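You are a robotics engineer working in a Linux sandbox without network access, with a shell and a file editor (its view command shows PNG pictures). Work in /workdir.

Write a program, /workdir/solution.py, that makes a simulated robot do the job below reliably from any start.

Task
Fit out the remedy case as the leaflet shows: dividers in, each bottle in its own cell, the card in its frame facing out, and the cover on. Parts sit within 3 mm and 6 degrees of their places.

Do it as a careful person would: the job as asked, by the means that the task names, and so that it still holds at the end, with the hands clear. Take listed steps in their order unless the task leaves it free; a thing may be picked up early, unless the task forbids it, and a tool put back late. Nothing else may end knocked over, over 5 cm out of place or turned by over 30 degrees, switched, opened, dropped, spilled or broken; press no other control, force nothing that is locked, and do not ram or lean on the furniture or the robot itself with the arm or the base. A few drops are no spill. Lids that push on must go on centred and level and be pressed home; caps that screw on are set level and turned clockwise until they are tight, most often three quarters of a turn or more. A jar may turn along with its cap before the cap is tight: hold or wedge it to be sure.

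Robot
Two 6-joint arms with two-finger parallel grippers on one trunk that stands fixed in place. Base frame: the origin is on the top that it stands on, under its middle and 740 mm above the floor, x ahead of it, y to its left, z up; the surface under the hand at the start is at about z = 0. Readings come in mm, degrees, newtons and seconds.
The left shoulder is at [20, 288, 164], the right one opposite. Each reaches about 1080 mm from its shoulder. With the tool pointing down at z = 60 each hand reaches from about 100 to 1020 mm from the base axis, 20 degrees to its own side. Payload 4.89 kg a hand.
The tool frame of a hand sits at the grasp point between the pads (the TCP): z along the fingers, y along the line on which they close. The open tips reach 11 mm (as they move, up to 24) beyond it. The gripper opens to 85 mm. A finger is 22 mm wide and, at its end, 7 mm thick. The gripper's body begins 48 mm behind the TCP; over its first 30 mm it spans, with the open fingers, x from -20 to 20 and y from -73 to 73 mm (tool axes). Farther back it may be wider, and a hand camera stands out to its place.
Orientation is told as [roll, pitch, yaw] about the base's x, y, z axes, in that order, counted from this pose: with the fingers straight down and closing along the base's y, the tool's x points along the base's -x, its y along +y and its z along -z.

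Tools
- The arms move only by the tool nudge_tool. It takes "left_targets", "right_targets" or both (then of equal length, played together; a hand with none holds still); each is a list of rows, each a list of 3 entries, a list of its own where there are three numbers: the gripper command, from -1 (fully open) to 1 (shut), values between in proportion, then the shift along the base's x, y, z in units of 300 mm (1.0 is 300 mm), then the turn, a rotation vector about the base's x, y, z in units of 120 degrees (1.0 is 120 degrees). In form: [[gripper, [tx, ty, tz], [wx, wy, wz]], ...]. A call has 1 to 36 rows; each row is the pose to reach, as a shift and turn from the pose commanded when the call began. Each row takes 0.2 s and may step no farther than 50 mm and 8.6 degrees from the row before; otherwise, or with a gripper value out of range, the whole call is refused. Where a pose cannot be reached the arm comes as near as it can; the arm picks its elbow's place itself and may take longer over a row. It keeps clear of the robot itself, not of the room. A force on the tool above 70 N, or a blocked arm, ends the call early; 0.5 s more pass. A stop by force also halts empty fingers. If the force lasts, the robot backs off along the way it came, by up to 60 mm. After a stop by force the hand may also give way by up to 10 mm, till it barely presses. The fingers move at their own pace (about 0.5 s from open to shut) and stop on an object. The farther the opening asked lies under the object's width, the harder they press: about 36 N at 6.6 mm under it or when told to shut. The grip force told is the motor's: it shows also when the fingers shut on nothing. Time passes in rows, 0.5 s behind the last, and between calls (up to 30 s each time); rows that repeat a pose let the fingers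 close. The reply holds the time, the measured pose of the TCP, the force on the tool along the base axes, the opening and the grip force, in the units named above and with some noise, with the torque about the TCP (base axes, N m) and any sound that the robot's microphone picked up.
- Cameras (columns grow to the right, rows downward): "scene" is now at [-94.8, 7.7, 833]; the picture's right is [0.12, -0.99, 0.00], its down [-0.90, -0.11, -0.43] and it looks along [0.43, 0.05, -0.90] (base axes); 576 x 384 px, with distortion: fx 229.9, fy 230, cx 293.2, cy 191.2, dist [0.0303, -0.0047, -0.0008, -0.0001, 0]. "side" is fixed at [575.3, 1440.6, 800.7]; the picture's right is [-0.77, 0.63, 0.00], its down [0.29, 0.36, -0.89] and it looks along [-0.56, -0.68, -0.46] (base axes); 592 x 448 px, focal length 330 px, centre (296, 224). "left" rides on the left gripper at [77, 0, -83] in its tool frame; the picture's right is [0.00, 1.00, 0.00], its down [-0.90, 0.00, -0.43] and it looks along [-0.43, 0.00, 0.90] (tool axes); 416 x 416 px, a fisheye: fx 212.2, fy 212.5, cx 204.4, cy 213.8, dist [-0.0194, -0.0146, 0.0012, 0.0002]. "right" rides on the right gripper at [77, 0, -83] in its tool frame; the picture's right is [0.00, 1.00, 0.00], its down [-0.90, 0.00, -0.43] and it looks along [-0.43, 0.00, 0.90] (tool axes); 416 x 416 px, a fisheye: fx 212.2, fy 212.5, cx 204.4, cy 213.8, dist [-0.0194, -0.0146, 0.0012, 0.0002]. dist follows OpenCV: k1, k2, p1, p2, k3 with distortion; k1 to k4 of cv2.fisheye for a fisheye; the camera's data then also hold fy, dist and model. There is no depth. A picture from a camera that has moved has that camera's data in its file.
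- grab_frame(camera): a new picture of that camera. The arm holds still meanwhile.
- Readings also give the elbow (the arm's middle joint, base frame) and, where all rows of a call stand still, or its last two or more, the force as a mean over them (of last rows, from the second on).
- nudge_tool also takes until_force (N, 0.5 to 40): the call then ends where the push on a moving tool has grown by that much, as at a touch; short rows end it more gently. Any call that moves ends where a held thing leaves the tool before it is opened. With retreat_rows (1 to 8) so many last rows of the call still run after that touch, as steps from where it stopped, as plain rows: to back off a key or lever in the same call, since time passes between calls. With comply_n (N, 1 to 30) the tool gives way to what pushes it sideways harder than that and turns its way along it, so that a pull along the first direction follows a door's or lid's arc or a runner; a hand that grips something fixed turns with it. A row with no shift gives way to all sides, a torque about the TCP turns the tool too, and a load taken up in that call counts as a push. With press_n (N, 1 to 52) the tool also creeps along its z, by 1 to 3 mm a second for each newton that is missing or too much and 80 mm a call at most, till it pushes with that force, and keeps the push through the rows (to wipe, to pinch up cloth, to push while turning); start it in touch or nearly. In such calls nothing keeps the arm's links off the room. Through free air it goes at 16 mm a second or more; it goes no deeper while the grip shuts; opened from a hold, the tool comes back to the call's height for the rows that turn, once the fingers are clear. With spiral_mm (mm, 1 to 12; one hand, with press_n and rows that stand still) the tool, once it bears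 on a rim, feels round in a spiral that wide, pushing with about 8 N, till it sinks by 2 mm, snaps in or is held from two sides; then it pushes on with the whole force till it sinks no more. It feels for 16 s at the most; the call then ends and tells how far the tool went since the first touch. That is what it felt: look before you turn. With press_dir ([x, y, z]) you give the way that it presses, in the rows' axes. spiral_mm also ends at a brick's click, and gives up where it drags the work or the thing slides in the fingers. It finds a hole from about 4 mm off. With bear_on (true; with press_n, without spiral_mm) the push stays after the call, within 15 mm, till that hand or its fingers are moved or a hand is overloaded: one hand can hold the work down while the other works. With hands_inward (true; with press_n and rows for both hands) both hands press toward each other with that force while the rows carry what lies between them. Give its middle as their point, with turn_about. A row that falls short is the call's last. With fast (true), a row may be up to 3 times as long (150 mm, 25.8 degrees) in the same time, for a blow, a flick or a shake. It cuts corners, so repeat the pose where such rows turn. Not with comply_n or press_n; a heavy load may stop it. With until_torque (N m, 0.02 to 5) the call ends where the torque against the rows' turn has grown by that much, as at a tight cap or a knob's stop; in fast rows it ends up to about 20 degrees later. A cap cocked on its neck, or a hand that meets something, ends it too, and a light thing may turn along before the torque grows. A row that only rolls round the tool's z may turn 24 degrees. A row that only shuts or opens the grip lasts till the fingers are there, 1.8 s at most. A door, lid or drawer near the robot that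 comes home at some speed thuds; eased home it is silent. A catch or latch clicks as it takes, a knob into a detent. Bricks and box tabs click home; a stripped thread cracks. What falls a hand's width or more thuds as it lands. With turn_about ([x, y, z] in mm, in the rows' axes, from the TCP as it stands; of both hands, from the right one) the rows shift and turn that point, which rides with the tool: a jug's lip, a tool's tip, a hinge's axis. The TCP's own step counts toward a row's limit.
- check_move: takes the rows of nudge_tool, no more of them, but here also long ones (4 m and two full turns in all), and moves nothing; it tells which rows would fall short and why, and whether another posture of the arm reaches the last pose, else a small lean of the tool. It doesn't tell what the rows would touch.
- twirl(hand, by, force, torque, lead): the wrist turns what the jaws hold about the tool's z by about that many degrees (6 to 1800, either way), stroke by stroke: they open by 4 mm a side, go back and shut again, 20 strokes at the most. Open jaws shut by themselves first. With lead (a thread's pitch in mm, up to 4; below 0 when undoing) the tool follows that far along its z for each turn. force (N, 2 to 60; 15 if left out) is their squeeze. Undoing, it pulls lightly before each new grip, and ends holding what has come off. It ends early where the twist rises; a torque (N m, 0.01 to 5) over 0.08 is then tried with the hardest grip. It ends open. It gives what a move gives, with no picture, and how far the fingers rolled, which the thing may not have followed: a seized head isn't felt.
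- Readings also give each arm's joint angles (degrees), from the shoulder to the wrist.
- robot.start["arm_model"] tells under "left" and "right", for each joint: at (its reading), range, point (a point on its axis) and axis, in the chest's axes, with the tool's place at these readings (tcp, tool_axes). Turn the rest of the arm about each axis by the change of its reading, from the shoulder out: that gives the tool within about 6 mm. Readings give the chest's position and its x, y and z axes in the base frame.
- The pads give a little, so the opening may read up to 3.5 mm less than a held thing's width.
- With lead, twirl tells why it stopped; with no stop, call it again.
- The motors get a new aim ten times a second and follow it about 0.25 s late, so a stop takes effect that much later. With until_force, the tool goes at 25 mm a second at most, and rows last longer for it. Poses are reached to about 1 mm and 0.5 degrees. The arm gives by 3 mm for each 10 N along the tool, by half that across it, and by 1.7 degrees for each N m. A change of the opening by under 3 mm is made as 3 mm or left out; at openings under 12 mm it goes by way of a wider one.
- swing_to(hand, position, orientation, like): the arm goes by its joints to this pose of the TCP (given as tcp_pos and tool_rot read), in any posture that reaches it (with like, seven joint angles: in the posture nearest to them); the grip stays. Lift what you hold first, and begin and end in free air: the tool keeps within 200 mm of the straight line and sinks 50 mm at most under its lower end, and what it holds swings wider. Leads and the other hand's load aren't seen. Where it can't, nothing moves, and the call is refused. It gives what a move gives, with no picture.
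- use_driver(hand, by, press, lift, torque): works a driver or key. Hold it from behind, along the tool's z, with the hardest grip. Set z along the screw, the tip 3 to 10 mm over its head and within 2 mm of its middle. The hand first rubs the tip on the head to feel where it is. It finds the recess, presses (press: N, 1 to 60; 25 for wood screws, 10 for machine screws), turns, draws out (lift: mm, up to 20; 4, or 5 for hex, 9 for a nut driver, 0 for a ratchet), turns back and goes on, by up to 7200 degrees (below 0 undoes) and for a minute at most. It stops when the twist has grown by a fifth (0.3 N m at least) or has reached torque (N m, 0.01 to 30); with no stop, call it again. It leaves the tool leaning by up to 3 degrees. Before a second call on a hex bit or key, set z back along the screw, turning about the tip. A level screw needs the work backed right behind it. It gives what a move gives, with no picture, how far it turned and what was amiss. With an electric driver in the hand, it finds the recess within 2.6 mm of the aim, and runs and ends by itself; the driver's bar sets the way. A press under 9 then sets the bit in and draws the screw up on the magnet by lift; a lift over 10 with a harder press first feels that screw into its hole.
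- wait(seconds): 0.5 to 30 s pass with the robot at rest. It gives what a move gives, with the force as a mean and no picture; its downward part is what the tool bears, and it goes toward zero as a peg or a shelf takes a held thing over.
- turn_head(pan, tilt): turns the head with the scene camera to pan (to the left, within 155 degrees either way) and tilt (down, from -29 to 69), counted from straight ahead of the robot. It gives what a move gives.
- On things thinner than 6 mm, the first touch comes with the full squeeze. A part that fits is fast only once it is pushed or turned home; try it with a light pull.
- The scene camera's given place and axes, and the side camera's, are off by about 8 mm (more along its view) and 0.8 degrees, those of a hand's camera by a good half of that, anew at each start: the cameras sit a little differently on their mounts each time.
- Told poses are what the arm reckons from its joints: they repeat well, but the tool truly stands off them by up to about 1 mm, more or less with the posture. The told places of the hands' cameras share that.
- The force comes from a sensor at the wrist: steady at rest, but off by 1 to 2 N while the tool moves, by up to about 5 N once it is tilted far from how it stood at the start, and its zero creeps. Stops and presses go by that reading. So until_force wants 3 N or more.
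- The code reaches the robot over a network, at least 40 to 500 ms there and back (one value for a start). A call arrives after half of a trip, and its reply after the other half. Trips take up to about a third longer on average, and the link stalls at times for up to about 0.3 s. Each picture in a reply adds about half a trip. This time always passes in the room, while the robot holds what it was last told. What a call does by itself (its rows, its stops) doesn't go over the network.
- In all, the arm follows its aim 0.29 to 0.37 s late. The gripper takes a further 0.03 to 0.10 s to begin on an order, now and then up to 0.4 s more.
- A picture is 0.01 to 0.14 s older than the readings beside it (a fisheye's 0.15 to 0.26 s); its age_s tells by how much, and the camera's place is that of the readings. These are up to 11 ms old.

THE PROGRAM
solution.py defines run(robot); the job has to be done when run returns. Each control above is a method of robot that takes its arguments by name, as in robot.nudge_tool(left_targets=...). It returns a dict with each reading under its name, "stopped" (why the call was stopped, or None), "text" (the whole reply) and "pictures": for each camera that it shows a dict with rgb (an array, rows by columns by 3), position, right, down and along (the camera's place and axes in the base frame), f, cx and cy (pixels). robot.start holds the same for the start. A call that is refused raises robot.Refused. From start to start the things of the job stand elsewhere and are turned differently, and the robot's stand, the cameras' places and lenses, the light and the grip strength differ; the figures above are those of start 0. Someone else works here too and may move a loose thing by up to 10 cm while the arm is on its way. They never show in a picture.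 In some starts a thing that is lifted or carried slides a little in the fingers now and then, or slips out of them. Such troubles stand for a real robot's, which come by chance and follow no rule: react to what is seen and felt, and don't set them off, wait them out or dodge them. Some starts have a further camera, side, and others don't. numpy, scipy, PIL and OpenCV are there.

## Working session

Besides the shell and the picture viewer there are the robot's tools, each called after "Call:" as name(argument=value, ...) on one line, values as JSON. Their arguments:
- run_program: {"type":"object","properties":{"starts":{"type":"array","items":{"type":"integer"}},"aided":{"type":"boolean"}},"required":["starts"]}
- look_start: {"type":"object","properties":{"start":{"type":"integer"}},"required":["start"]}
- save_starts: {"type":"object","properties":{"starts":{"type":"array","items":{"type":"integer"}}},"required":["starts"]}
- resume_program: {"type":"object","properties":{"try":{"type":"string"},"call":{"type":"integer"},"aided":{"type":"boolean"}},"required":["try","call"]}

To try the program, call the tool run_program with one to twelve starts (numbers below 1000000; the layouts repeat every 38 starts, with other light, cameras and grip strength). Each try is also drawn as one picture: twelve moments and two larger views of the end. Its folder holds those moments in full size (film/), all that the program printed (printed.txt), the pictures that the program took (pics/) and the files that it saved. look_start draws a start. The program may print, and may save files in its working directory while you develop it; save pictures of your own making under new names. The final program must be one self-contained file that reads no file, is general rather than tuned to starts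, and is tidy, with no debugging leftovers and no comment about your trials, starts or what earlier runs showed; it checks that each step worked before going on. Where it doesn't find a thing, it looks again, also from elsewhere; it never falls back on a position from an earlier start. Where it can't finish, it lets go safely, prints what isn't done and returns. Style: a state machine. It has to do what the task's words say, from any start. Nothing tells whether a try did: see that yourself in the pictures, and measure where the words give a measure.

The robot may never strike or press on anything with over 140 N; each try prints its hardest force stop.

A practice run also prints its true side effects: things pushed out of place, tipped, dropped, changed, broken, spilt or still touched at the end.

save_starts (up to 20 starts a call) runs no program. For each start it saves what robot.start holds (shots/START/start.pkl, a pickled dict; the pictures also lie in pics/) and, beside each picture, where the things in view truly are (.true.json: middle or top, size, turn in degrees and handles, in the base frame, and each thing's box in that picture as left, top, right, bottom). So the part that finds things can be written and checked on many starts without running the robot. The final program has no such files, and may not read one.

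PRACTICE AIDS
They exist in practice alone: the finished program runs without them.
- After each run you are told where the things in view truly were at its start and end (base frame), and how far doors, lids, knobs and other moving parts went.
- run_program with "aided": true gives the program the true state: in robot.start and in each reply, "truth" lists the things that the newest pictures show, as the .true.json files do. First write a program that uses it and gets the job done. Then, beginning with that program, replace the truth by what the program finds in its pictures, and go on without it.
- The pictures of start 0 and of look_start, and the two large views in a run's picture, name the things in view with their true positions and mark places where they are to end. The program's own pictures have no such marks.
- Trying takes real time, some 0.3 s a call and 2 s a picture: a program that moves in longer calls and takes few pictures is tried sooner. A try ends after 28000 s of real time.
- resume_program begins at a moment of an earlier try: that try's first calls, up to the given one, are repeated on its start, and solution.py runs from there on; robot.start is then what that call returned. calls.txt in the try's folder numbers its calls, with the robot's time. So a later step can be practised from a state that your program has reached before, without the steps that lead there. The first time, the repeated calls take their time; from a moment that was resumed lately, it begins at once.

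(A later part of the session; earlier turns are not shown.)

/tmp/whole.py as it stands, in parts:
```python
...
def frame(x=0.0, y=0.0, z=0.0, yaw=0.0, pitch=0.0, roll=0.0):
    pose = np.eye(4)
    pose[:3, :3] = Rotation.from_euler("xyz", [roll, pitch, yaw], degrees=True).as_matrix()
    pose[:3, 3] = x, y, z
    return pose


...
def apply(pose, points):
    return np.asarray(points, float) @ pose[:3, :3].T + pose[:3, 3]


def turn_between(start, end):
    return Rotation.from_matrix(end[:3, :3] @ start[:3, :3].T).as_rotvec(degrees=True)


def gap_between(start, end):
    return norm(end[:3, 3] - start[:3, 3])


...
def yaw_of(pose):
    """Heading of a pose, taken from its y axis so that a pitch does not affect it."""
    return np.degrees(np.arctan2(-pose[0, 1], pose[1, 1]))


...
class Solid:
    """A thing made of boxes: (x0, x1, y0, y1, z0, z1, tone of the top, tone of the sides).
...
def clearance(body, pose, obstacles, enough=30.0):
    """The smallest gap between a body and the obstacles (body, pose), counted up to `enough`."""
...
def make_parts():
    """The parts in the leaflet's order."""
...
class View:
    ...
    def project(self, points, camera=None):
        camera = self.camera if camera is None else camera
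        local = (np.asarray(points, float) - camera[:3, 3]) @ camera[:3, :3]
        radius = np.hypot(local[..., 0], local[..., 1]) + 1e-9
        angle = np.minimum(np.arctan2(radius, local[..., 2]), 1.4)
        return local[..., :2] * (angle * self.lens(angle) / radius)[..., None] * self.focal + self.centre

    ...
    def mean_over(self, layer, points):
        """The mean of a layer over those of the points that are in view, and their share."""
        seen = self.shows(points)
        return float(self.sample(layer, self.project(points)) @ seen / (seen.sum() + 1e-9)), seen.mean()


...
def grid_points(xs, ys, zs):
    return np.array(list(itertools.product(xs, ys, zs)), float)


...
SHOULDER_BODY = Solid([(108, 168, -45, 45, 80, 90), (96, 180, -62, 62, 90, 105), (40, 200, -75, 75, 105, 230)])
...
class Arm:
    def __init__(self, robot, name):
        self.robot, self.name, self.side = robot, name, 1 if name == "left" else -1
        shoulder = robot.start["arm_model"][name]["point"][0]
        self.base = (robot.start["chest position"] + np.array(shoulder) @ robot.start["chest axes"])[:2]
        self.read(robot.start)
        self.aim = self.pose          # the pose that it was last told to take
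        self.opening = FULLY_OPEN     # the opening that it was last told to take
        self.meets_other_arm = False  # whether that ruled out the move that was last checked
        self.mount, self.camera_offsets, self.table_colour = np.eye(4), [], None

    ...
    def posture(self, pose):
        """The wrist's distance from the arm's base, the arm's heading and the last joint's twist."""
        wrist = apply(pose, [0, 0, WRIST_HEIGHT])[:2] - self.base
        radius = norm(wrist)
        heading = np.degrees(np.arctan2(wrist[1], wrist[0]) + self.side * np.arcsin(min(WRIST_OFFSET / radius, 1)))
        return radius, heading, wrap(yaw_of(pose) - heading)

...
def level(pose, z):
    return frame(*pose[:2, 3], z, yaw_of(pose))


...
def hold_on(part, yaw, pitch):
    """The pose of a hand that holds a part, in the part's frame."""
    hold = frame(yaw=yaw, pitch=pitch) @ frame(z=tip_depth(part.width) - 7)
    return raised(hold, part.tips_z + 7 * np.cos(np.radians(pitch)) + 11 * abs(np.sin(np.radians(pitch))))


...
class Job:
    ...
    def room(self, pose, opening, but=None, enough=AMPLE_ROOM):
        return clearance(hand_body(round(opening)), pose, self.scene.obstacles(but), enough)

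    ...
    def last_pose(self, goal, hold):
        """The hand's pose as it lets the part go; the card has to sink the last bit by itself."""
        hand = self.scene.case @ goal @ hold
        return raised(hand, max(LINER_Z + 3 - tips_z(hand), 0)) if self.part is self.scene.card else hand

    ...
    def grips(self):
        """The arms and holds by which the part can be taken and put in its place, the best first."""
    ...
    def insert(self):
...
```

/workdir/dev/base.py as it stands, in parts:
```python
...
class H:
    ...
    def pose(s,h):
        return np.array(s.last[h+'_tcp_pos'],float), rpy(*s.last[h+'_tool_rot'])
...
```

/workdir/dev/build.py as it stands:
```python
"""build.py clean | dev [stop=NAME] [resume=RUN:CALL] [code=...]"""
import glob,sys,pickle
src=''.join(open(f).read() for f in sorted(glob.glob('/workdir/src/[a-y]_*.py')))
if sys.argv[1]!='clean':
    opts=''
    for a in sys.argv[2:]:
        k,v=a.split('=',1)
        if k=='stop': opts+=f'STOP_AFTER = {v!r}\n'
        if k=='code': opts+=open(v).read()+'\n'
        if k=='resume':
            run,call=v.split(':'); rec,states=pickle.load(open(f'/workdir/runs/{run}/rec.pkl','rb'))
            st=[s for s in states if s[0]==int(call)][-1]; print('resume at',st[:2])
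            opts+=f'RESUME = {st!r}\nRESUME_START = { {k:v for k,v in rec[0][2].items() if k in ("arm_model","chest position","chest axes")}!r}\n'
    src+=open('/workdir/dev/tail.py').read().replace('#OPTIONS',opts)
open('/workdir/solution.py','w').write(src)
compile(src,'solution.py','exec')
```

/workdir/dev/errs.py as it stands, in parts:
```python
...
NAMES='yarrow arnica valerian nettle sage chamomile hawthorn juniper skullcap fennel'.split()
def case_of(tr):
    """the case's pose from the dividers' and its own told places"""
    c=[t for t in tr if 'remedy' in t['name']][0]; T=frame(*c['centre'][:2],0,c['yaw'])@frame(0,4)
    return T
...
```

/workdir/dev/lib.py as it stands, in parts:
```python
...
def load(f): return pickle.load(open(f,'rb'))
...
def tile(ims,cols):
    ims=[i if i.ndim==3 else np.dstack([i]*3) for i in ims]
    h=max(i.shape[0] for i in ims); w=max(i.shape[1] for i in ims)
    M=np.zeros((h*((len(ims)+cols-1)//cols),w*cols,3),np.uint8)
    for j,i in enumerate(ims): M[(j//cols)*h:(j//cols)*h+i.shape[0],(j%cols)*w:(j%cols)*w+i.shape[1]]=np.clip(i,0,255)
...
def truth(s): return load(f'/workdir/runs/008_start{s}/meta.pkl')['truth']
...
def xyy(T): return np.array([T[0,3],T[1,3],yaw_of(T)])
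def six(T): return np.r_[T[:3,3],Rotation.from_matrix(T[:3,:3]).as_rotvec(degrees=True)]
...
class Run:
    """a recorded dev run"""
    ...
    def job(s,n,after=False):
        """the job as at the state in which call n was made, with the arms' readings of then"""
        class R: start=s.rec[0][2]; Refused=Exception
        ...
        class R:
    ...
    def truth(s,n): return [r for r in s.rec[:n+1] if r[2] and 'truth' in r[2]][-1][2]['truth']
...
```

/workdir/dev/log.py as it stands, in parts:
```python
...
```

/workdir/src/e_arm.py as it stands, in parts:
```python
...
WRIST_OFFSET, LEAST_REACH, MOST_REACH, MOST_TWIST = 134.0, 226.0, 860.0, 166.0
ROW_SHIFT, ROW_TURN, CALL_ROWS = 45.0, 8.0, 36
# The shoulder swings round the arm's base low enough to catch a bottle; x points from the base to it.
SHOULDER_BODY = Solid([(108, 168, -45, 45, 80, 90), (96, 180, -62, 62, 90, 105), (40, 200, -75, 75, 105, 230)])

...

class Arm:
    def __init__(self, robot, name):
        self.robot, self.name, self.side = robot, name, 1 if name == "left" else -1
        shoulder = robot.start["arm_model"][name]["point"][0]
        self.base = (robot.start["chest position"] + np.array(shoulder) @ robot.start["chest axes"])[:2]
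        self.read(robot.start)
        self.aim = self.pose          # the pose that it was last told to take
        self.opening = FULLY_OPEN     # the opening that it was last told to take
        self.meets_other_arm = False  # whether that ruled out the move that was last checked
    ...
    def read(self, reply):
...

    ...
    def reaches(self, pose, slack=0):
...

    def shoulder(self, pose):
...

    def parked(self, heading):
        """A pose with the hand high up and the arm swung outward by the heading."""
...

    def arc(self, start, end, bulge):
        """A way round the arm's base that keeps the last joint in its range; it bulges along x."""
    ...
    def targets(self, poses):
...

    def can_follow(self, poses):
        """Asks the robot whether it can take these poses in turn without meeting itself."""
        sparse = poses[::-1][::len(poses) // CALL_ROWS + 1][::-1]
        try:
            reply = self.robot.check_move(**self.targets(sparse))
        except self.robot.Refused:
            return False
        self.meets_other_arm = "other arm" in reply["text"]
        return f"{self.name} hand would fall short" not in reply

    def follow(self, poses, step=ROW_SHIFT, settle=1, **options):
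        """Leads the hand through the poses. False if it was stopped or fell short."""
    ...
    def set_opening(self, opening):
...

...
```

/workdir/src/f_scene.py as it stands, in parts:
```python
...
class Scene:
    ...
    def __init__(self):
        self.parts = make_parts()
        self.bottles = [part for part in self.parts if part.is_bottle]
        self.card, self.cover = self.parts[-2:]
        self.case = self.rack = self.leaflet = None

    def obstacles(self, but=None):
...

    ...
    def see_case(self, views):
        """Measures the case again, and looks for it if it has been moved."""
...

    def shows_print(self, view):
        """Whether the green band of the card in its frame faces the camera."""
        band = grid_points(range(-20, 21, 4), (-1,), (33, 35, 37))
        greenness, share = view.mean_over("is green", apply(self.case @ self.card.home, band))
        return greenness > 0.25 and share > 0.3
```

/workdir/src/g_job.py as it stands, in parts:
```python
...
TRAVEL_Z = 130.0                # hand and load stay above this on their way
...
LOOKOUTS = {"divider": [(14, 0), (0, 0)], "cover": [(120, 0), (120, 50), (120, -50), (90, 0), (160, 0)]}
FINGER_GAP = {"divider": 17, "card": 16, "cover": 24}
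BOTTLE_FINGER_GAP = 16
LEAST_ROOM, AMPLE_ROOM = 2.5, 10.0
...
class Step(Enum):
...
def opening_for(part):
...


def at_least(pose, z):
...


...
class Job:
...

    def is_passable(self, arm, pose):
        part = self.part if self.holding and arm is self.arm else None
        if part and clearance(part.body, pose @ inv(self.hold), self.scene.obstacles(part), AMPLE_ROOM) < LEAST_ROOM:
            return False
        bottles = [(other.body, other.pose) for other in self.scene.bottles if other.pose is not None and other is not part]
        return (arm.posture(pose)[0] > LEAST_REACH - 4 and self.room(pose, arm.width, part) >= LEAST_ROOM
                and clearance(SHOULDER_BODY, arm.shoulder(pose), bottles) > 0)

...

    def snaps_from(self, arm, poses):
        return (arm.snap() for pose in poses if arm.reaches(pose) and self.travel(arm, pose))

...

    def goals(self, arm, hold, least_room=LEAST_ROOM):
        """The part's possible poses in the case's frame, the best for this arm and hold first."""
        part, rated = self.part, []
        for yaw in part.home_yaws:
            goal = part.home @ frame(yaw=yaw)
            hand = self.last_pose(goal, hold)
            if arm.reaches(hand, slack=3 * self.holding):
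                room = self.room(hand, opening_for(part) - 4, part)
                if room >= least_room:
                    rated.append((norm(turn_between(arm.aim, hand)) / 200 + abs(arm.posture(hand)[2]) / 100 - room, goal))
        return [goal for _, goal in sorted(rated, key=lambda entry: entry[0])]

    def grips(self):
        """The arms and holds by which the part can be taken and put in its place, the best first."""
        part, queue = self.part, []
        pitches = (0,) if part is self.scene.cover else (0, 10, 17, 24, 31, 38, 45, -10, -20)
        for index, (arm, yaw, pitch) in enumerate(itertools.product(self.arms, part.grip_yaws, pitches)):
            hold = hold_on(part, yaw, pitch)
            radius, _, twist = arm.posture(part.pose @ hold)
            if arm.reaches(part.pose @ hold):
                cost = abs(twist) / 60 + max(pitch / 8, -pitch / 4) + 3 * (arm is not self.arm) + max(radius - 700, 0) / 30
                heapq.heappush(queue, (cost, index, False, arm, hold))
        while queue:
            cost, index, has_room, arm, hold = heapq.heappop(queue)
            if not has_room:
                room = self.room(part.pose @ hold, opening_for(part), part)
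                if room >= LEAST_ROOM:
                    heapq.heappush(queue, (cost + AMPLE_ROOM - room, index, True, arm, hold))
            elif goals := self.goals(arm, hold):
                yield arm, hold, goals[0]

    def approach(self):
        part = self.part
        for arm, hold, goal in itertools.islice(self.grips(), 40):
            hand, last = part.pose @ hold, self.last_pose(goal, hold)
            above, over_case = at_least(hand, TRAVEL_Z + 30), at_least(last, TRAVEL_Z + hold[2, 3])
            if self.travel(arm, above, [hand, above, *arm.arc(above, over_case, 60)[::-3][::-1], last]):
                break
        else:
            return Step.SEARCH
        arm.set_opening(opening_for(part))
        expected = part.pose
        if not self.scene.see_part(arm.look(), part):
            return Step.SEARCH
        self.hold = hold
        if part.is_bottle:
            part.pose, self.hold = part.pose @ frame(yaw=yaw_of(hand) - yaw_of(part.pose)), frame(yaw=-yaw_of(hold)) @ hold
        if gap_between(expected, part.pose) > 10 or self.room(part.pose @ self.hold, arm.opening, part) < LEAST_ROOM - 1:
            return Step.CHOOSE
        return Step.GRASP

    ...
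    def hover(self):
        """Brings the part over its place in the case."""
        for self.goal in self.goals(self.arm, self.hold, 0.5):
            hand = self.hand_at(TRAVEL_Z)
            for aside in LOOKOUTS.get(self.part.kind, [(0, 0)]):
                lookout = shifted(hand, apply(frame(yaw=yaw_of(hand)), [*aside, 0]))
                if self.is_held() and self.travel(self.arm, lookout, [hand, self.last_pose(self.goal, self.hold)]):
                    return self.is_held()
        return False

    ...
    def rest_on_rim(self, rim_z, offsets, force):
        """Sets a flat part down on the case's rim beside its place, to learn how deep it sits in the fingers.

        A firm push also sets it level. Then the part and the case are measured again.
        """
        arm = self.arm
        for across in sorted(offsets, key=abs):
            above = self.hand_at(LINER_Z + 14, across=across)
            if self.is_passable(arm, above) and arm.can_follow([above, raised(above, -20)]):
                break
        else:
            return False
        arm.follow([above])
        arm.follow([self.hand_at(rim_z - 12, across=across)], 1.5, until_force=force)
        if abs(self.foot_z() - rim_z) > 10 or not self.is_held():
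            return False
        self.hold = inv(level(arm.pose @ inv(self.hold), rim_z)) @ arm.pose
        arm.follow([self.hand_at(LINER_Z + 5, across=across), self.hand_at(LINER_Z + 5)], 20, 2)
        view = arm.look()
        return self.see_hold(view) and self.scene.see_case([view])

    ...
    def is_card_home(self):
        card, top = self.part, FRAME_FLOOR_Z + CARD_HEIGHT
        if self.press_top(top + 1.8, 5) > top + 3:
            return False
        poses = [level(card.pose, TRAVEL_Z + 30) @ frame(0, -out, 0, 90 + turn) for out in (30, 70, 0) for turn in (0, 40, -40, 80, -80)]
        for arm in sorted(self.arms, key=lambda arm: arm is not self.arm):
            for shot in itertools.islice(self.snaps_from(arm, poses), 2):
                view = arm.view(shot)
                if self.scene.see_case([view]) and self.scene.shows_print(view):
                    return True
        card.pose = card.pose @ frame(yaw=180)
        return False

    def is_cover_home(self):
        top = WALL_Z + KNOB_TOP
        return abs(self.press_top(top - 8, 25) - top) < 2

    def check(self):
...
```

```bash
cd /workdir; cat > dev/t31.py <<'E'
import sys; sys.path.insert(0,'/workdir/dev')
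from lib import *
from collections import Counter
r=Run('020_start18'); job=r.job(202); a=job.arm; print(a.base, job.arms[0].base)
for b in job.scene.bottles:
    d=b.pose[:2,3]-a.base
    if norm(d)<230: print(18,b.name,xyy(b.pose),norm(d),np.degrees(np.arctan2(d[1],d[0])),[round(clearance(SHOULDER_BODY,frame(*a.base,0,h),[(b.body,b.pose)]),1) for h in range(40,120,10)])
print('heading now',a.posture(a.pose))
for s,n in ((19,260),(21,153),(30,386)):
    r=Run(f'020_start{s}'); job=r.job(n); p=job.part
    g=list(job.grips()); print(s,p.name,xyy(p.pose),len(g),[a.posture(a.pose)[1].round() for a in job.arms])
    print('   ',[(a.name[0],round(yaw_of(h)),round(six(frame(yaw=-yaw_of(h))@h)[4]),round(a.posture(p.pose@h)[0]),round(a.posture(job.last_pose(goal,h))[0])) for a,h,goal in g if s!=19 or a.name=='right'][:14])
    if s==19:
        a=job.arms[1]
        for b in job.scene.bottles:
            d=b.pose[:2,3]-a.base
            if norm(d)<230: print(19,b.name,xyy(b.pose),norm(d),np.degrees(np.arctan2(d[1],d[0])),[round(clearance(SHOULDER_BODY,frame(*a.base,0,h),[(b.body,b.pose)]),1) for h in range(40,120,10)])
    if s==30:
        for a in job.arms:
          for yaw in (0,180):
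            out=[]
            for pitch in (0,10,17,24,31,38,45,-10,-20):
                h=hold_on(p,yaw,pitch); l=job.last_pose(p.home,h)
                out.append('%d:%d/%d %.0f|%d/%d %.0f'%(pitch,*a.posture(p.pose@h)[::2],job.room(p.pose@h,18,p),*a.posture(l)[::2],job.room(l,14,p)))
            print(a.name,yaw,'  '.join(out))
E
python3 dev/t31.py | sed 's/np.float64//g'; grep -h 'check fails' runs/020_start30/log.txt | sed -n '1p;5p'; grep -n -i 'shoulder' dev/*.py | head -5
```

```text
[  60.27 -420.18] [ 59.93 419.82]
18 yellow spray bottle [  81.79 -229.77   -0.  ] 191.61624666583907 83.54954032976224 [30.0, (25.9), (6.6), (-1.7), (3.2), (2.4), (-3.0), (12.2)]
heading now ((486.0555585450382), (-0.005686193083417489), (0.10568619308341454))
19 yellow spray bottle [ 113.35 -239.72   -0.  ] 237 [(-26.0), (0.0)]
    [('r', 45, 10, 229, 599), ('r', 60, 10, 232, 599), ('r', 75, 10, 233, 599), ('r', 90, 10, 232, 599), ('r', 30, 17, 249, 629), ('r', 15, 17, 237, 629), ('r', 105, 10, 228, 599), ('r', 45, 17, 257, 629), ('r', 60, 17, 262, 629), ('r', 75, 17, 264, 629), ('r', 90, 17, 262, 629), ('r', 30, 24, 274, 522), ('r', 105, 17, 256, 629), ('r', 15, 24, 259, 522)]
19 yellow spray bottle [ 113.35 -239.72   -0.  ] 188.12949171182083 73.49499207151493 [(24.0), (5.0), (-3.0), (-0.2), (-1.0), (-3.0), (12.0), 30.0]
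21 short divider 3 [ 225.1   319.15 -106.75] 7 [(-39.0), (-0.0)]
    [('r', 180, -10, 713, 527), ('r', 180, 0, 757, 543), ('l', 0, 24, 242, 493), ('l', 180, -20, 232, 378), ('r', 180, 10, 802, 563), ('r', 180, -20, 669, 515), ('r', 180, 17, 833, 578)]
30 card [ 246.1   448.25 -121.08] 3 [(-36.0), (-94.0)]
    [('l', 180, 17, 244, 330), ('r', 180, -10, 846, 684), ('r', 180, -20, 805, 672)]
left 0 0:188/-175 10|271/-166 3  10:163/-172 10|240/-163 3  17:151/-169 10|222/-160 3  24:145/-162 10|207/-156 3  31:145/-152 10|196/-151 2  38:149/-138 10|190/-146 2  45:157/-124 8|187/-139 -0  -10:219/-176 10|305/-168 3  -20:254/-177 10|340/-169 3
left 180 0:188/4 10|271/13 3  10:219/3 10|305/11 3  17:243/3 10|330/10 3  24:268/2 10|355/9 2  31:292/2 10|379/8 2  38:315/2 10|402/8 2  45:336/2 10|423/7 1  -10:163/7 10|240/16 3  -20:148/12 10|215/21 3
right 0 0:888/169 10|698/122 3  10:845/169 10|683/118 3  17:816/168 10|675/116 3  24:789/168 10|667/114 3  31:763/167 10|662/111 2  38:739/167 10|658/109 2  45:717/167 8|655/107 -0  -10:930/170 10|715/125 3  -20:972/170 10|735/128 3
right 180 0:888/-10 10|698/-57 3  10:930/-9 10|715/-54 3  17:959/-9 10|729/-52 3  24:988/-9 10|743/-50 2  31:1015/-8 10|756/-49 2  38:1040/-8 10|770/-47 2  45:1062/-8 10|783/-46 1  -10:845/-10 10|683/-61 3  -20:804/-11 10|671/-64 3
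  #386 check fails: left hand would fall short: row 27, 28 (row 27: the arm would meet the robot's body; short by 44.0 mm and 0.0 degrees; another posture of the arm reaches the last pose)
  #392 check fails: right hand would fall short: row 17, 18, 19, 20, 21 (row 17: the arm would meet the other arm; short by 57.0 mm and 4.0 degrees; another posture of the arm reaches the last pose)
dev/t31.py:7:    if norm(d)<230: print(18,b.name,xyy(b.pose),norm(d),np.degrees(np.arctan2(d[1],d[0])),[round(clearance(SHOULDER_BODY,frame(*a.base,0,h),[(b.body,b.pose)]),1) for h in range(40,120,10)])
dev/t31.py:17:            if norm(d)<230: print(19,b.name,xyy(b.pose),norm(d),np.degrees(np.arctan2(d[1],d[0])),[round(clearance(SHOULDER_BODY,frame(*a.base,0,h),[(b.body,b.pose)]),1) for h in range(40,120,10)])
```

```bash
cd /workdir; cat > dev/t32.py <<'E'
import sys; sys.path.insert(0,'/workdir/dev')
from lib import *
for d in sorted(glob.glob('/workdir/runs/*/rec.pkl')):
    name=d.split('/')[-2]
    try: r=Run(name)
    except Exception as e: continue
    tr=r.rec[0][2].get('truth')
    if not tr or 'arm_model' not in r.rec[0][2]: continue
    for t in tr:
        if 'bottle' not in t['name'] or 'pill' in t['name']: continue
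        for hand,base,side in (('left',(60,420),1),('right',(60,-420),-1)):
            v=np.subtract(t['centre'][:2],base)
            if norm(v)>215: continue
            bearing=np.degrees(np.arctan2(v[1],v[0])); rel=[]; end=''
            for n,x in enumerate(r.rec):
                if not x[2]: continue
                now=[u for u in x[2].get('truth',[]) if u['name']==t['name']]
                if hand+'_joint angles' in x[2]: rel.append(x[2][hand+'_joint angles'][0]-side*90-bearing)
                if now and norm(np.subtract(now[0]['centre'],t['centre']))>2: end='#%d %s tilt %s'%(n,now[0]['centre'],now[0]['tilt']); break
            if min(rel)<25 and max(rel)>-25: print(name,t['name'],'r %.0f'%norm(v),'swept %.0f..%.0f'%(min(rel),max(rel)),end)
E
python3 dev/t32.py; python3 - <<'E'
import pickle,json,glob,numpy as np
out=[]
for s in range(38):
    seen={}
    for f in glob.glob(f'/workdir/shots/{s}/**/*.true.json',recursive=True):
        d=json.load(open(f)); d=d if isinstance(d,list) else d.get('things',d)
        for t in d:
            if 'bottle' in t['name']: seen[t['name']]=t
    for n,t in seen.items():
        c=t.get('centre',t.get('middle'))
        for b in ((60,420),(60,-420)):
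            v=np.subtract(c[:2],b)
            if np.hypot(*v)<215 and 'pill' not in n: out.append('%d:%s r%.0f b%.0f'%(s,n.split()[1],np.hypot(*v),np.degrees(np.arctan2(v[1],v[0]))))
print(out)
E
```

```text
009_start0 yarrow dropper bottle r 157 swept -46..34 #2 [226.0, -359.0, 17.0] tilt 90
009_start0 valerian dropper bottle r 212 swept -32..120 
010_start2 yarrow dropper bottle r 188 swept -75..41 
010_start31 valerian dropper bottle r 201 swept -56..37 
010_start34 valerian dropper bottle r 175 swept -27..40 #2 [268.0, -400.0, 17.0] tilt 90
010_start8 valerian dropper bottle r 179 swept -39..39 #2 [258.0, -360.0, 17.0] tilt 90
011_start2 yarrow dropper bottle r 188 swept -21..59 
011_start37 valerian dropper bottle r 198 swept -42..38 
011_start37 sage spray bottle r 158 swept 17..97 #6 [195.0, -337.0, 47.0] tilt 4
013_start36 yarrow dropper bottle r 204 swept -12..43 
019_start0 valerian dropper bottle r 212 swept -32..120 #424 [247.0, -321.0, 91.0] tilt 1
019_start12 juniper spray bottle r 203 swept -57..97 #303 [183.0, -258.0, 87.0] tilt 0
020_start15 chamomile spray bottle r 208 swept 7..107 #382 [225.0, -294.0, 87.0] tilt 1
020_start18 chamomile spray bottle r 191 swept -17..55 
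['0:dropper r157 b42', '0:dropper r212 b28', '2:dropper r188 b71', '8:dropper r179 b35', '12:spray r203 b53', '15:dropper r152 b17', '15:spray r208 b38', '18:spray r191 b83', '29:dropper r179 b62', '31:dropper r201 b52', '34:dropper r175 b23', '35:spray r209 b42', '36:dropper r204 b102', '36:dropper r141 b50', '37:dropper r198 b92', '37:spray r158 b33']
```

```bash
cd /workdir; ls runs/020_start17 | grep -v '^p0' | tr '\n' ' '; cat > dev/t33.py <<'E'
import sys; sys.path.insert(0,'/workdir/dev')
from lib import *
from errs import NAMES, case_of
rows=[]
for d in sorted(glob.glob(f'/workdir/runs/{sys.argv[1]}_start*')):
    r=Run(os.path.basename(d)); ins=[k for k,s in enumerate(r.states) if s[1]=='inspect']
    if not ins: continue
    k=ins[0]; st=pickle.loads(r.states[k+1][2]); case=st['scene']['case']; tr=r.truth(r.states[k+1][0]); parts=make_parts()
    T=case_of(tr); T=frame(*T[:2,3],0,yaw_of(case)); own=[]
    for n,name,b in r.states[:k]:
        if name!='release': continue
        s=pickle.loads(b); i=s['part']
        if not parts[i].is_bottle: continue
        hand=s['arms'][s['arm']]['pose']; R=(inv(level(hand,0))@case)[:2,:2]
        est=(inv(case)@st['parts'][i]['pose'])[:2,3]-parts[i].home[:2,3]
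        t=[t for t in tr if i-5<10 and t['name'].startswith(NAMES[i-5])]
        true=apply(inv(T),t[0]['centre'])[:2]-parts[i].home[:2,3] if t else np.full(2,np.nan)
        plan=(inv(s['scene']['case'])@hand@inv(s['job']['hold']))[:2,3]-parts[i].home[:2,3]
        own.append((*(R@est),*(R@true),*(R@plan),(i-5)//4,*(est-true),s['arm']))
    own=np.array(own); rows+=list(own)
    print(d.split('start')[1],'est',own[:,:2].mean(0),own[:,:2].std(0),'max %.1f'%norm(own[:,:2],axis=1).max(),'true',np.nanmean(own[:,2:4],0),'plan',own[:,4:6].mean(0),own[:,4:6].std(0),'est-true',np.nanmean(own[:,7:9],0),np.nanstd(own[:,7:9],0))
rows=np.array(rows)
for kd in range(3):
    x=rows[rows[:,6]==kd]; print(kd,'est',x[:,:2].mean(0),x[:,:2].std(0),'true',np.nanmean(x[:,2:4],0),np.nanstd(x[:,2:4],0))
print(np.corrcoef(rows[:,0],rows[:,4])[0,1],np.corrcoef(rows[:,1],rows[:,5])[0,1])
E
python3 dev/t33.py 020; python3 dev/log.py 020_start17 448 490 'STOP|^[A-Z]|find_cover|TRUTH' | cut -c1-330 | uniq -w 40 | head -24;  grep -h 'STOP' runs/020_start32/log.txt | grep -v 'force on the tool' | cut -c1-400; python3 dev/log.py 020_start32 441 465 'STOP|^[A-Z]|see_part|rows' | cut -c1-180 | tail -14
```

```text
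calls.txt film film.png log.txt pics printed.txt rec.pkl solution.py 15 est [-0.63  0.09] [0.93 0.82] max 2.2 true [-0.23 -0.46] plan [0.14 0.02] [0.29 0.23] est-true [-0.41  0.23] [0.64 0.51]
17 est [-0.16  0.  ] [0.72 0.48] max 2.3 true [ 0.09 -0.56] plan [0.34 0.16] [0.26 0.33] est-true [-0.41  0.35] [0.37 0.65]
25 est [-0.38  0.07] [0.71 0.47] max 1.7 true [-0.26 -0.08] plan [0.38 0.12] [0.32 0.24] est-true [-0.1   0.03] [0.64 0.75]
26 est [-0.15  0.04] [0.64 0.49] max 1.3 true [-0.3  -0.11] plan [0.19 0.01] [0.39 0.28] est-true [0.43 0.48] [0.62 0.64]
27 est [-0.01 -0.11] [0.81 0.75] max 2.0 true [ 0.21 -0.66] plan [0.21 0.01] [0.22 0.42] est-true [-0.47  0.35] [0.53 0.6 ]
28 est [-0.73 -0.69] [0.4  0.66] max 2.6 true [-0.78 -0.97] plan [ 0.31 -0.17] [0.31 0.45] est-true [-0.49  0.39] [0.63 0.43]
29 est [-0.69 -0.17] [0.67 0.56] max 1.9 true [-1.05 -0.7 ] plan [ 0.02 -0.06] [0.45 0.2 ] est-true [-0.49  0.72] [0.72 0.76]
30 est [-0.55  0.1 ] [0.7  0.39] max 1.6 true [-0.58  0.72] plan [0.14 0.31] [0.23 0.16] est-true [0.19 0.54] [0.54 0.49]
32 est [-0.62 -0.19] [0.61 0.56] max 1.6 true [-0.6  -0.18] plan [ 0.16 -0.05] [0.29 0.45] est-true [0.21 0.26] [0.73 0.58]
0 est [-0.16 -0.03] [0.92 0.74] true [-0.43 -0.43] [0.73 1.  ]
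1 est [-0.35 -0.16] [0.55 0.62] true [-0.28 -0.27] [0.69 0.83]
2 est [-0.79 -0.11] [0.55 0.53] true [-0.52 -0.26] [0.66 0.84]
0.4118399867184008 0.56338791093256
CARRY cover
#452 850s l rows 3  pos [483.3,150,146.6] rot [0,0,-3.5] F [0,0.3,0] T [-0.05,0,-0.01] w 0 STOP stopped in row 3 (left hand): the held thing left the tool; the commanded pose is now the measured one
RECOVER cover
CHOOSE
SEARCH cover
fit find_cover q 0.51 n 2250 at [483.2,150.3,0,0,0,84.2] moved [2.5,1.9,0,0,0,-2.8]
fit find_cover q 0.52 n 2256 at [483.2,150.3,0,0,0,84.2] moved [2.3,2.1,0,0,0,3.2]
fit find_cover q 0.52 n 2254 at [483.2,150.3,0,0,0,84.2] moved [2.4,2,0,0,0,0.2]
fit find_cover q 0.17 n 1874 at [320.4,178.8,45,0,0,84.1] moved [-2.4,-0.5,0,0,0,3.1]
fit find_cover q 0.17 n 1858 at [320.1,178.8,45,0,0,84.6] moved [-2.5,-0.1,0,0,0,0.6]
fit find_cover q 0.17 n 1848 at [319,179.4,45,0,0,79.4] moved [-2,0.9,0,0,0,1.4]
CHOOSE
APPROACH cover
fit find_cover q 0.58 n 190 at [497.7,99.2,0,0,0,84.2] moved [0.8,-0.6,0,0,0,6.2]
fit find_cover q 0.57 n 190 at [497.7,99.2,0,0,0,84.2] moved [0.7,-0.6,0,0,0,0.2]
fit find_cover q 0.08 n 228 at [333.5,104.5,45,0,0,75.4] moved [2.4,1.9,0,0,0,-2.6]
fit find_cover q 0.09 n 234 at [334.2,101.6,45,0,0,176.6] moved [0.6,0.2,0,0,0,-0.4]
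fit find_cover q 0.11 n 225 at [331.4,99.8,45,0,0,174.1] moved [3.2,2.3,0,0,0,0.1]
CHOOSE
APPROACH cover
fit find_cover q 0.54 n 186 at [497.8,99.3,0,0,0,84.2] moved [0.5,-0.5,0,0,0,0.2]
fit find_cover q 0.53 n 186 at [497.8,99.3,0,0,0,84.2] moved [0.6,-0.5,0,0,0,3.2]
GRASP cover
  #335 587s r rows 3  pos [169.6, -19.5, 117.9] rot [-0.2, 0.0, 60.1] F [0.4, 0.3, -0.6] T [-0.08, 0.06, -0.01] w 0.0 STOP stopped in row 3 (right hand): the held thing left the tool; the commanded pose is now the measured one
fit see_part q 1.00 n 55 at [160.8,313.1,6,0,0,-93.8] moved [-0,0,0,0,0,0]
GRASP card
#454 758s r rows 5  pos [160.2,310.4,136.4] rot [0.1,-10,86.2] F [0.8,-0.1,1.1] T [-0.05,0.09,0.02] w 17.6
#455 759s r rows 2  pos [160.2,310.2,160.4] rot [0.1,-10.1,86.2] F [-0.2,-0.3,-0.4] T [0.02,-0.03,-0.01] w 17.6
CHOOSE
APPROACH card
#459 761s r rows 5  pos [160.9,307,160] rot [0,-19.8,86.3] F [0.8,-1.7,-0.5] T [0.22,0.09,0.04] w 17.6
#460 762s r rows 3  pos [160.8,307,159.9] rot [0,-19.8,86.3] F [0.5,-1.7,-0.1] T [0.2,0.04,0.03] w 17.6
fit see_part q 0.98 n 58 at [160.8,313.3,6,0,0,-94] moved [0,0,0,0,0,-0.1]
GRASP card
#462 764s r rows 5  pos [160.7,307.9,82.3] rot [0,-19.8,85.8] F [0.4,-0.5,0.8] T [0.01,0.03,0.02] w 17.6
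#463 766s r rows 6 uf6} pos [160.7,307.8,57.2] rot [0,-19.8,85.8] F [0.9,-0.7,0.3] T [0.05,0.11,0.06] w 17.6
#464 768s r rows 3  pos [160.7,307.9,57.3] rot [-0.1,-19.8,85.8] F [1.4,-1,0.6] T [0.14,0.12,0.11] w 1.6
CARRY card
```

```bash
cd /workdir; cat > dev/ed.py <<'E'
class Ed:
    def __init__(s,name): s.p='/workdir/src/'+name; s.s=open(s.p).read()
    def sub(s,old,new):
        assert s.s.count(old)==1,(s.s.count(old),old); s.s=s.s.replace(old,new); return s
    def between(s,a,b,new):
        assert s.s.count(a)==1,(s.s.count(a),a); i=s.s.index(a); j=s.s.index(b,i) if b else len(s.s); s.s=s.s[:i]+new+s.s[j:]; return s
    def save(s): open(s.p,'w').write(s.s)
E
python3 - <<'E'
import sys; sys.path.insert(0,'/workdir/dev')
from ed import Ed
e=Ed('e_arm.py')
e.sub('''SHOULDER_BODY = Solid([(108, 168, -45, 45, 80, 90), (96, 180, -62, 62, 90, 105), (40, 200, -75, 75, 105, 230)])''',
'''SHOULDER_BODY = Solid([(108, 166, -48, 48, 80, 95), (96, 171, -58, 58, 95, 230), (96, 178, -30, 30, 95, 230)])''')
e.sub('''class Arm:''','''def thinned(poses, count=12):
    """No more than so many of the poses, with the last among them."""
    return poses[::-1][::len(poses) // count + 1][::-1]


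class Arm:''')
e.sub('''        sparse = poses[::-1][::len(poses) // CALL_ROWS + 1][::-1]
''','').sub('self.targets(sparse)','self.targets(poses)')
e.save()
e=Ed('g_job.py')
e.sub('FINGER_GAP = {"divider": 17, "card": 16, "cover": 24}','FINGER_GAP = {"divider": 17, "card": 14, "cover": 24}')
e.between('    def is_passable(','    def snaps_from','''    def is_passable(self, arm, pose, hold=None):
        """Whether an arm clears all things at a pose; with a hold, it has the part in its fingers."""
        part = None if hold is None else self.part
        if part and clearance(part.body, pose @ inv(hold), self.scene.obstacles(part), AMPLE_ROOM) < LEAST_ROOM:
            return False
        bottles = [(other.body, other.pose) for other in self.scene.bottles if other.pose is not None and other is not part]
        return (arm.posture(pose)[0] > LEAST_REACH - 4 and self.room(pose, part.width if part else arm.width, part) >= LEAST_ROOM
                and clearance(SHOULDER_BODY, arm.shoulder(pose), bottles) > 0)

    def ways(self, arm, start, end, hold=None, bulges=(0, 60, -60, 130)):
        for bulge in bulges:
            way = arm.arc(start, end, bulge)
            if all(self.is_passable(arm, pose, hold) for pose in way):
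                yield way
            if len(way) == 1:
                break

    def lead(self, arm, goal, beyond=()):
        """Leads a hand over everything to a pose, if it can go on from there to the poses beyond."""
        hold = self.hold if self.holding and arm is self.arm else None
        height = TRAVEL_Z + (24 if hold is None else hold[2, 3])
        is_near = gap_between(arm.aim, goal) < 12 and norm(turn_between(arm.aim, goal)) < 8
        start, end = (arm.aim, goal) if is_near else (at_least(arm.aim, height), at_least(goal, height))
        for way in self.ways(arm, start, end, hold):
            keys = [start, *thinned(way, 16), goal]
            if arm.can_follow([*keys, *beyond]):
                return arm.follow([start, *way, goal])
            meets_other_arm = arm.meets_other_arm
            if beyond and arm.can_follow(keys):
                arm.meets_other_arm = meets_other_arm
                break
        return False

    def park(self, arm, clear_of=None):
        """Lifts an arm out of the way. If asked, it turns its shoulder as far from a place as it can.

        True if it moved.
        """
        poses = [arm.parked(max(arm.side * arm.posture(arm.aim)[1], 0))]
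        if clear_of is not None:
            poses = sorted(poses + [arm.parked(heading) for heading in (0, 45, 94, 130, 165)],
                           key=lambda pose: -norm(apply(arm.shoulder(pose), [140, 0, 0])[:2] - clear_of))
        for pose in poses:
            if gap_between(arm.aim, pose) < 15:
                return False
            if self.lead(arm, pose):
                return True
        return False

    def travel(self, arm, goal, beyond=()):
        """Leads a hand to a pose with the other arm out of its way."""
        other = next(other for other in self.arms if other is not arm)
        nearest = min((pose[:2, 3] for pose in (goal, *beyond)), key=lambda place: norm(place - other.base))
        self.park(other, nearest if self.is_mapped and norm(nearest - other.base) < 300 else None)
        self.arm, arm.meets_other_arm = arm, False
        if self.lead(arm, goal, beyond):
            return True
        return arm.meets_other_arm and self.is_mapped and self.park(other, nearest) and self.lead(arm, goal, beyond)

''')
e.sub('def goals(self, arm, hold, least_room=LEAST_ROOM):','def goals(self, arm, hold):')
e.sub('if room >= least_room:','if room >= (0.3 if self.holding else 1.8):')
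e.sub('self.goals(self.arm, self.hold, 0.5)','self.goals(self.arm, self.hold)')
e.between('    def grips(self):','        arm.set_opening(opening_for(part))\n        expected','''    def grips(self, arm):
        """The holds by which an arm can take the part and bring it to its place, the best first.

        Each comes with its cost and the hand's poses on the way.
        """
        part, queue = self.part, []
        pitches = (0,) if part is self.scene.cover else (0, 10, 17, 24, 31, 38, 45, -10, -20, -30)
        for index, (yaw, pitch) in enumerate(itertools.product(part.grip_yaws, pitches)):
            hold = hold_on(part, yaw, pitch)
            radius, _, twist = arm.posture(part.pose @ hold)
            if arm.reaches(part.pose @ hold):
                cost = abs(twist) / 60 + max(pitch / 8, -pitch / 4) + 3 * (arm is not self.arm) + max(radius - 700, 0) / 30
                heapq.heappush(queue, (cost, index, False, hold))
        while queue:
            cost, index, has_room, hold = heapq.heappop(queue)
            hand = part.pose @ hold
            if not has_room:
                room = self.room(hand, opening_for(part), part)
                if room >= LEAST_ROOM:
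                    heapq.heappush(queue, (cost + AMPLE_ROOM - room, index, True, hold))
                continue
            for goal in self.goals(arm, hold)[:2]:
                last = self.last_pose(goal, hold)
                start, end = (at_least(pose, TRAVEL_Z + hold[2, 3]) for pose in (hand, last))
                if way := next(self.ways(arm, start, end, hold, (60, 0, 130)), None):
                    yield cost, hold, [hand, start, *thinned(way), last]
                    if part.is_bottle:
                        break

    def reach_part(self):
        """Brings a hand over the part. The arms take turns at trying a number of holds."""
        options = {arm: self.grips(arm) for arm in self.arms}
        for count in (1, 6, 12, 25, 25):
            batches = [(list(itertools.islice(options[arm], count)), arm) for arm in self.arms]
            for batch, arm in sorted((entry for entry in batches if entry[0]), key=lambda entry: entry[0][0][0]):
                for _, self.hold, poses in batch:
                    if self.travel(arm, at_least(poses[0], TRAVEL_Z + 30), poses):
                        return True
        return False

    def approach(self):
        if not self.reach_part():
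            return Step.SEARCH
        arm, part, hold = self.arm, self.part, self.hold
        hand = part.pose @ hold
''')
e.sub('''        self.hold = hold
        if part.is_bottle''','''        if part.is_bottle''')
e.sub('self.is_passable(arm, above) and','self.is_passable(arm, above, self.hold) and')
e.between('        poses = [level(card.pose','    def is_cover_home','''        poses = [level(card.pose, TRAVEL_Z + 30) @ frame(0, -out, 0, 90 + turn)
                 for out in (30, 70, 0) for turn in (0, 40, -40, 80, -80)]
        band = apply(card.home, grid_points(range(-20, 21, 4), (-1,), (33, 35, 37)))
        for arm in sorted(self.arms, key=lambda arm: arm is not self.arm):
            for view in map(arm.view, self.snaps_from(arm, poses)):
                self.scene.see_case([view])
                greenness, share = view.mean_over("is green", apply(self.scene.case, band))
                if share > 0.5:
                    card.pose = self.scene.case @ card.home @ frame(yaw=0 if greenness > 0.15 else 180)
                    return greenness > 0.15
        return True

''')
e.save()
e=Ed('f_scene.py'); e.between('\n    def shows_print','',"\n\n"); e.save()
E
cat > dev/t34.py <<'E'
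import sys; sys.path.insert(0,'/workdir/dev')
from lib import *
ims=[]
for s in (15,17,25,26,27,28,29,32):
    r=Run(f'020_start{s}')
    k=[k for k,x in enumerate(r.states) if x[1]=='check' and pickle.loads(x[2])['part']==17][0]
    for n in range(r.states[k][0]+1,r.states[k+1][0]+1):
        if r.rec[n][0]=='grab_frame':
            job=r.job(n,after=True); v=r.view(n,job); card=job.scene.card; T=job.scene.case@card.home
            print(s,n,[np.round(v.mean_over('is green',apply(T,grid_points(range(-20,21,4),(-1,),(z,)))),2).tolist()[0] for z in (27,29,31,33,35,37,39,41,43)])
            P=np.stack(np.broadcast_arrays(np.linspace(-40,40,160)[None],-1.0,np.linspace(50,-10,120)[:,None]),-1)
            im=cv2.remap(v.rgb,np.float32(v.project(apply(T,P))),None,cv2.INTER_CUBIC); ims.append(im*220/np.percentile(im,98))
save(tile(ims,8),'/workdir/v/cards.png')
for s,n in ((18,191),(19,260),(21,153),(30,386)):
    r=Run(f'020_start{s}'); job=r.job(n); p=job.part
    for a in job.arms:
        t=time.time(); g=list(itertools.islice(job.grips(a),7)); print(s,a.name,[(round(c,1),round(yaw_of(h)),round(six(frame(yaw=-yaw_of(h))@h)[4])) for c,h,_ in g],round(time.time()-t,1))
E
python3 dev/t34.py | sed 's/np.float64//g'; python3 dev/log.py 020_start26 400 450 'STOP|^[A-Z]|rows' | cut -c1-150 | sed -n '8,60p'
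```

```text
15 575 [0.0, -0.03, 0.06, 0.87, 1.02, 1.04, 0.83, 0.28, -0.06]
17 443 [0.0, -0.02, 0.06, 0.51, 1.01, 1.0, 1.0, 1.05, 0.08]
25 418 [0.0, 0.0, -0.03, 0.09, 1.02, 1.0, 1.0, 1.05, 0.25]
26 422 [0.0, -0.0, -0.04, 0.3, 1.09, 1.0, 1.0, 0.99, 0.0]
27 423 [0.0, -0.03, 0.07, 0.96, 1.02, 1.0, 1.11, 0.44, -0.09]
28 439 [0.0, 0.0, -0.1, 0.45, 1.11, 1.0, 1.02, 0.93, 0.4]
29 620 [0.0, -0.0, -0.05, 0.71, 1.02, 1.01, 1.09, 0.6, -0.11]
32 486 [0.0, 0.0, -0.09, 0.4, 1.1, 1.03, 0.87, 0.06, -0.01]
18 left [((4.9), -45, 0), ((5.1), -60, 0), ((5.2), -30, 0), ((5.3), -75, 0), ((5.4), -15, 0), ((5.6), -90, 0), ((5.7), 0, 0)] 1.2
18 right [((3.0), 0, 0), ((3.2), 15, 0), ((3.3), -15, 0), ((3.5), 30, 0), ((3.5), -30, 0), ((3.7), 45, 0), ((3.8), -45, 0)] 1.2
19 left [((0.0), -75, 0), ((0.2), -60, 0), ((0.3), -90, 0), ((0.5), -45, 0), ((0.5), -105, 0), ((0.7), -30, 0), ((0.8), -120, 0)] 1.4
19 right [((4.5), 45, 10), ((4.7), 60, 10), ((4.9), 75, 10), ((5.1), 90, 10), ((5.1), 30, 17), ((5.3), 15, 17), ((5.3), 105, 10)] 1.4
21 left [((9.9), 0, 24), ((9.9), 0, 24), ((11.0), 180, -20)] 0.3
21 right [((9.7), 180, -10), ((9.7), 180, -10), ((9.9), 180, 0), ((9.9), 180, 0), ((11.4), 180, 10), ((11.4), 180, 10), ((12.6), 180, -20)] 0.7
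30 left [((2.2), 180, 17), ((3.0), 180, 24), ((3.9), 180, 31), ((4.8), 180, 38)] 0.3
30 right [((10.5), 180, -10), ((11.7), 180, -20), ((12.9), 180, -30)] 0.2
#409 756s r rows 4  pos [194.6,70.5,102.4] rot [0.1,-0.1,85.8] F [0.4,0.6,0.4] T [-0.08,0.02,-0.01] w 1.6
#411 758s r rows 3  pos [195.1,69.3,88.6] rot [0.1,-0.1,85.8] F [-0.6,0.3,0.4] T [-0.05,-0.13,0.01] w 1.6
#412 761s r rows 10 uf3} pos [195.2,69.2,80.6] rot [0.1,-0.1,85.8] F [-0.3,0.6,0.9] T [-0.1,-0.09,0.01] w 1.6
#413 763s r rows 5 uf7} pos [195.4,69.4,75.4] rot [0.1,-0.1,85.8] F [0.8,0.6,0.9] T [-0.08,0.07,0.01] w 1.6
RELEASE card
#414 764s r rows 3  pos [195.4,69.4,75.4] rot [0.1,-0.1,85.8] F [0.8,0.6,0.8] T [-0.09,0.06,0.01] w 14
#415 766s r rows 5  pos [195,69.2,159.9] rot [0,-0.2,85.8] F [-0.4,0.3,0.2] T [-0.05,-0.09,-0.03] w 14
CHECK card
#416 768s r rows 3  pos [195,69.2,159.8] rot [0,-0.1,85.8] F [-0.3,0.4,0] T [-0.06,-0.07,-0.03] w 0
#417 769s r rows 3  pos [194.9,69.3,99.9] rot [0.1,-0.1,85.8] F [-0.1,1.2,1.2] T [-0.17,-0.03,0] w 0
#418 773s r rows 14 uf5} pos [195.2,69.1,81.9] rot [0.1,-0.1,85.8] F [0.6,0.5,1.2] T [-0.07,0.05,-0.01] w 0
#419 774s r rows 3  pos [194.9,69,169.8] rot [0,-0.2,85.8] F [0.7,0.6,-0.1] T [-0.11,0.05,-0.02] w 0
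#421 778s r rows 16  pos [164.7,70.8,159.6] rot [0,-0.1,-4.2] F [0.8,0.7,0.1] T [-0.11,0.08,-0.02] w 0
CHOOSE
APPROACH cover
#424 782s r rows 12  pos [494.1,34,160.2] rot [0,0.2,30.4] F [0,0.5,0.7] T [-0.08,-0.02,0.01] w 0
#425 784s r rows 3  pos [494,34.1,160.2] rot [0,0.2,30.4] F [0,0.3,0.8] T [-0.05,-0.02,0] w 49.6
GRASP cover
#427 786s r rows 2  pos [493.1,34.6,135.9] rot [0,0.3,30.9] F [0.1,0.1,0.4] T [-0.03,-0.04,0] w 49.6
#428 788s r rows 7 uf6} pos [493.4,34.6,106.7] rot [0,0.2,30.9] F [0.2,0.2,1.4] T [-0.03,-0.01,-0.02] w 49.6
#429 790s r rows 3  pos [493.4,34.6,107] rot [0,0.2,30.9] F [0.2,0.5,1.1] T [-0.05,0.06,-0.03] w 25.6
CARRY cover
#431 792s r rows 3  pos [493,34.3,146.4] rot [0,0.3,30.9] F [0.7,0.5,-2.7] T [-0.09,0.05,-0.02] w 25.6
#433 794s r rows 9  pos [382.3,115.1,237] rot [-0.4,0,25.8] F [0.8,-0.1,-2.1] T [0.03,0.08,0] w 25.6
INSERT cover
#435 797s r rows 4  pos [273.9,62.4,232] rot [-0.1,-0.4,25.7] F [0.9,0.8,-2.7] T [-0.12,0.09,-0.01] w 25.6
#436 800s r rows 14 uf5} pos [274.2,62.7,169.1] rot [0.3,-0.1,25.7] F [0.6,0.4,-2.1] T [-0.06,0.05,0.02] w 25.6
#437 804s r rows 19 uf18} pos [274.2,62.8,154.7] rot [0.3,0,28.4] F [0.3,0.1,-1.9] T [-0.01,-0.02,0.01] w 25.6 STOP stopped in row 17 (right hand): th
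#439 806s r rows 3  pos [266.9,69.2,164.1] rot [-2.9,-1.3,26.8] F [0.4,0.1,-2.1] T [-0.02,0.02,-0.01] w 25.6
#440 814s r rows 36 uf15} pos [275.6,61.7,150.8] rot [-0.2,-0.2,26.8] F [-0.3,2.8,-2.6] T [0.08,0.04,0.17] w 25.6
#441 817s r rows 9 uf15} pos [275,61.9,148.7] rot [0.1,-0.1,26.4] F [-0.2,0.3,-1.5] T [-0.11,-0.16,0.03] w 25.6
#442 820s r rows 12 uf20} pos [273.9,61.9,147] rot [0.3,0,26.5] F [-2.1,0.6,-0.3] T [0,0.03,0.09] w 25.6 STOP stopped in row 11 (right hand): the forc
RELEASE cover
#443 821s r rows 3  pos [274.8,61.4,147] rot [0.3,0,26.6] F [-0.3,0.1,0.7] T [-0.04,-0.08,0.01] w 44.8
#444 823s r rows 4  pos [275.1,61.4,180.9] rot [0.4,0,26.5] F [0.6,0.8,0] T [-0.14,0.06,-0.02] w 44.8
CHECK cover
#445 824s r rows 3  pos [275.1,61.4,180.8] rot [0.3,0,26.6] F [0.2,0.8,0.1] T [-0.14,0,-0.02] w 0
#446 826s r rows 2  pos [274.8,61.4,177.8] rot [0.3,0,26.5] F [-0.3,0.4,0.4] T [-0.05,-0.08,0] w 0
#447 829s r rows 13 uf25} pos [275.2,61.8,168] rot [0.3,0,26.5] F [-2.7,-3.6,20.7] T [-0.16,0.09,-0.02] w 0
#448 830s r rows 2  pos [274.9,61.6,182.7] rot [0.4,0,26.5] F [0.2,0.6,0.7] T [-0.09,-0.02,-0.01] w 0
CHOOSE
FINISH
#450 835s r rows 18  pos [449.6,-286.1,600.2] rot [-0.3,0.1,0.1] F [0.5,0.2,0.2] T [-0.04,0.05,-0.02] w 0
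```

View /workdir/v/cards.png

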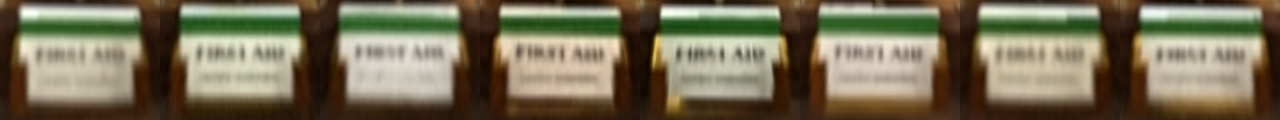

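```bash
cd /workdir; sed -i 's/(-1,), (33, 35, 37)))/(-1,), (35, 37, 39)))/' src/g_job.py; python3 dev/build.py dev
```

```text
(no output)
```

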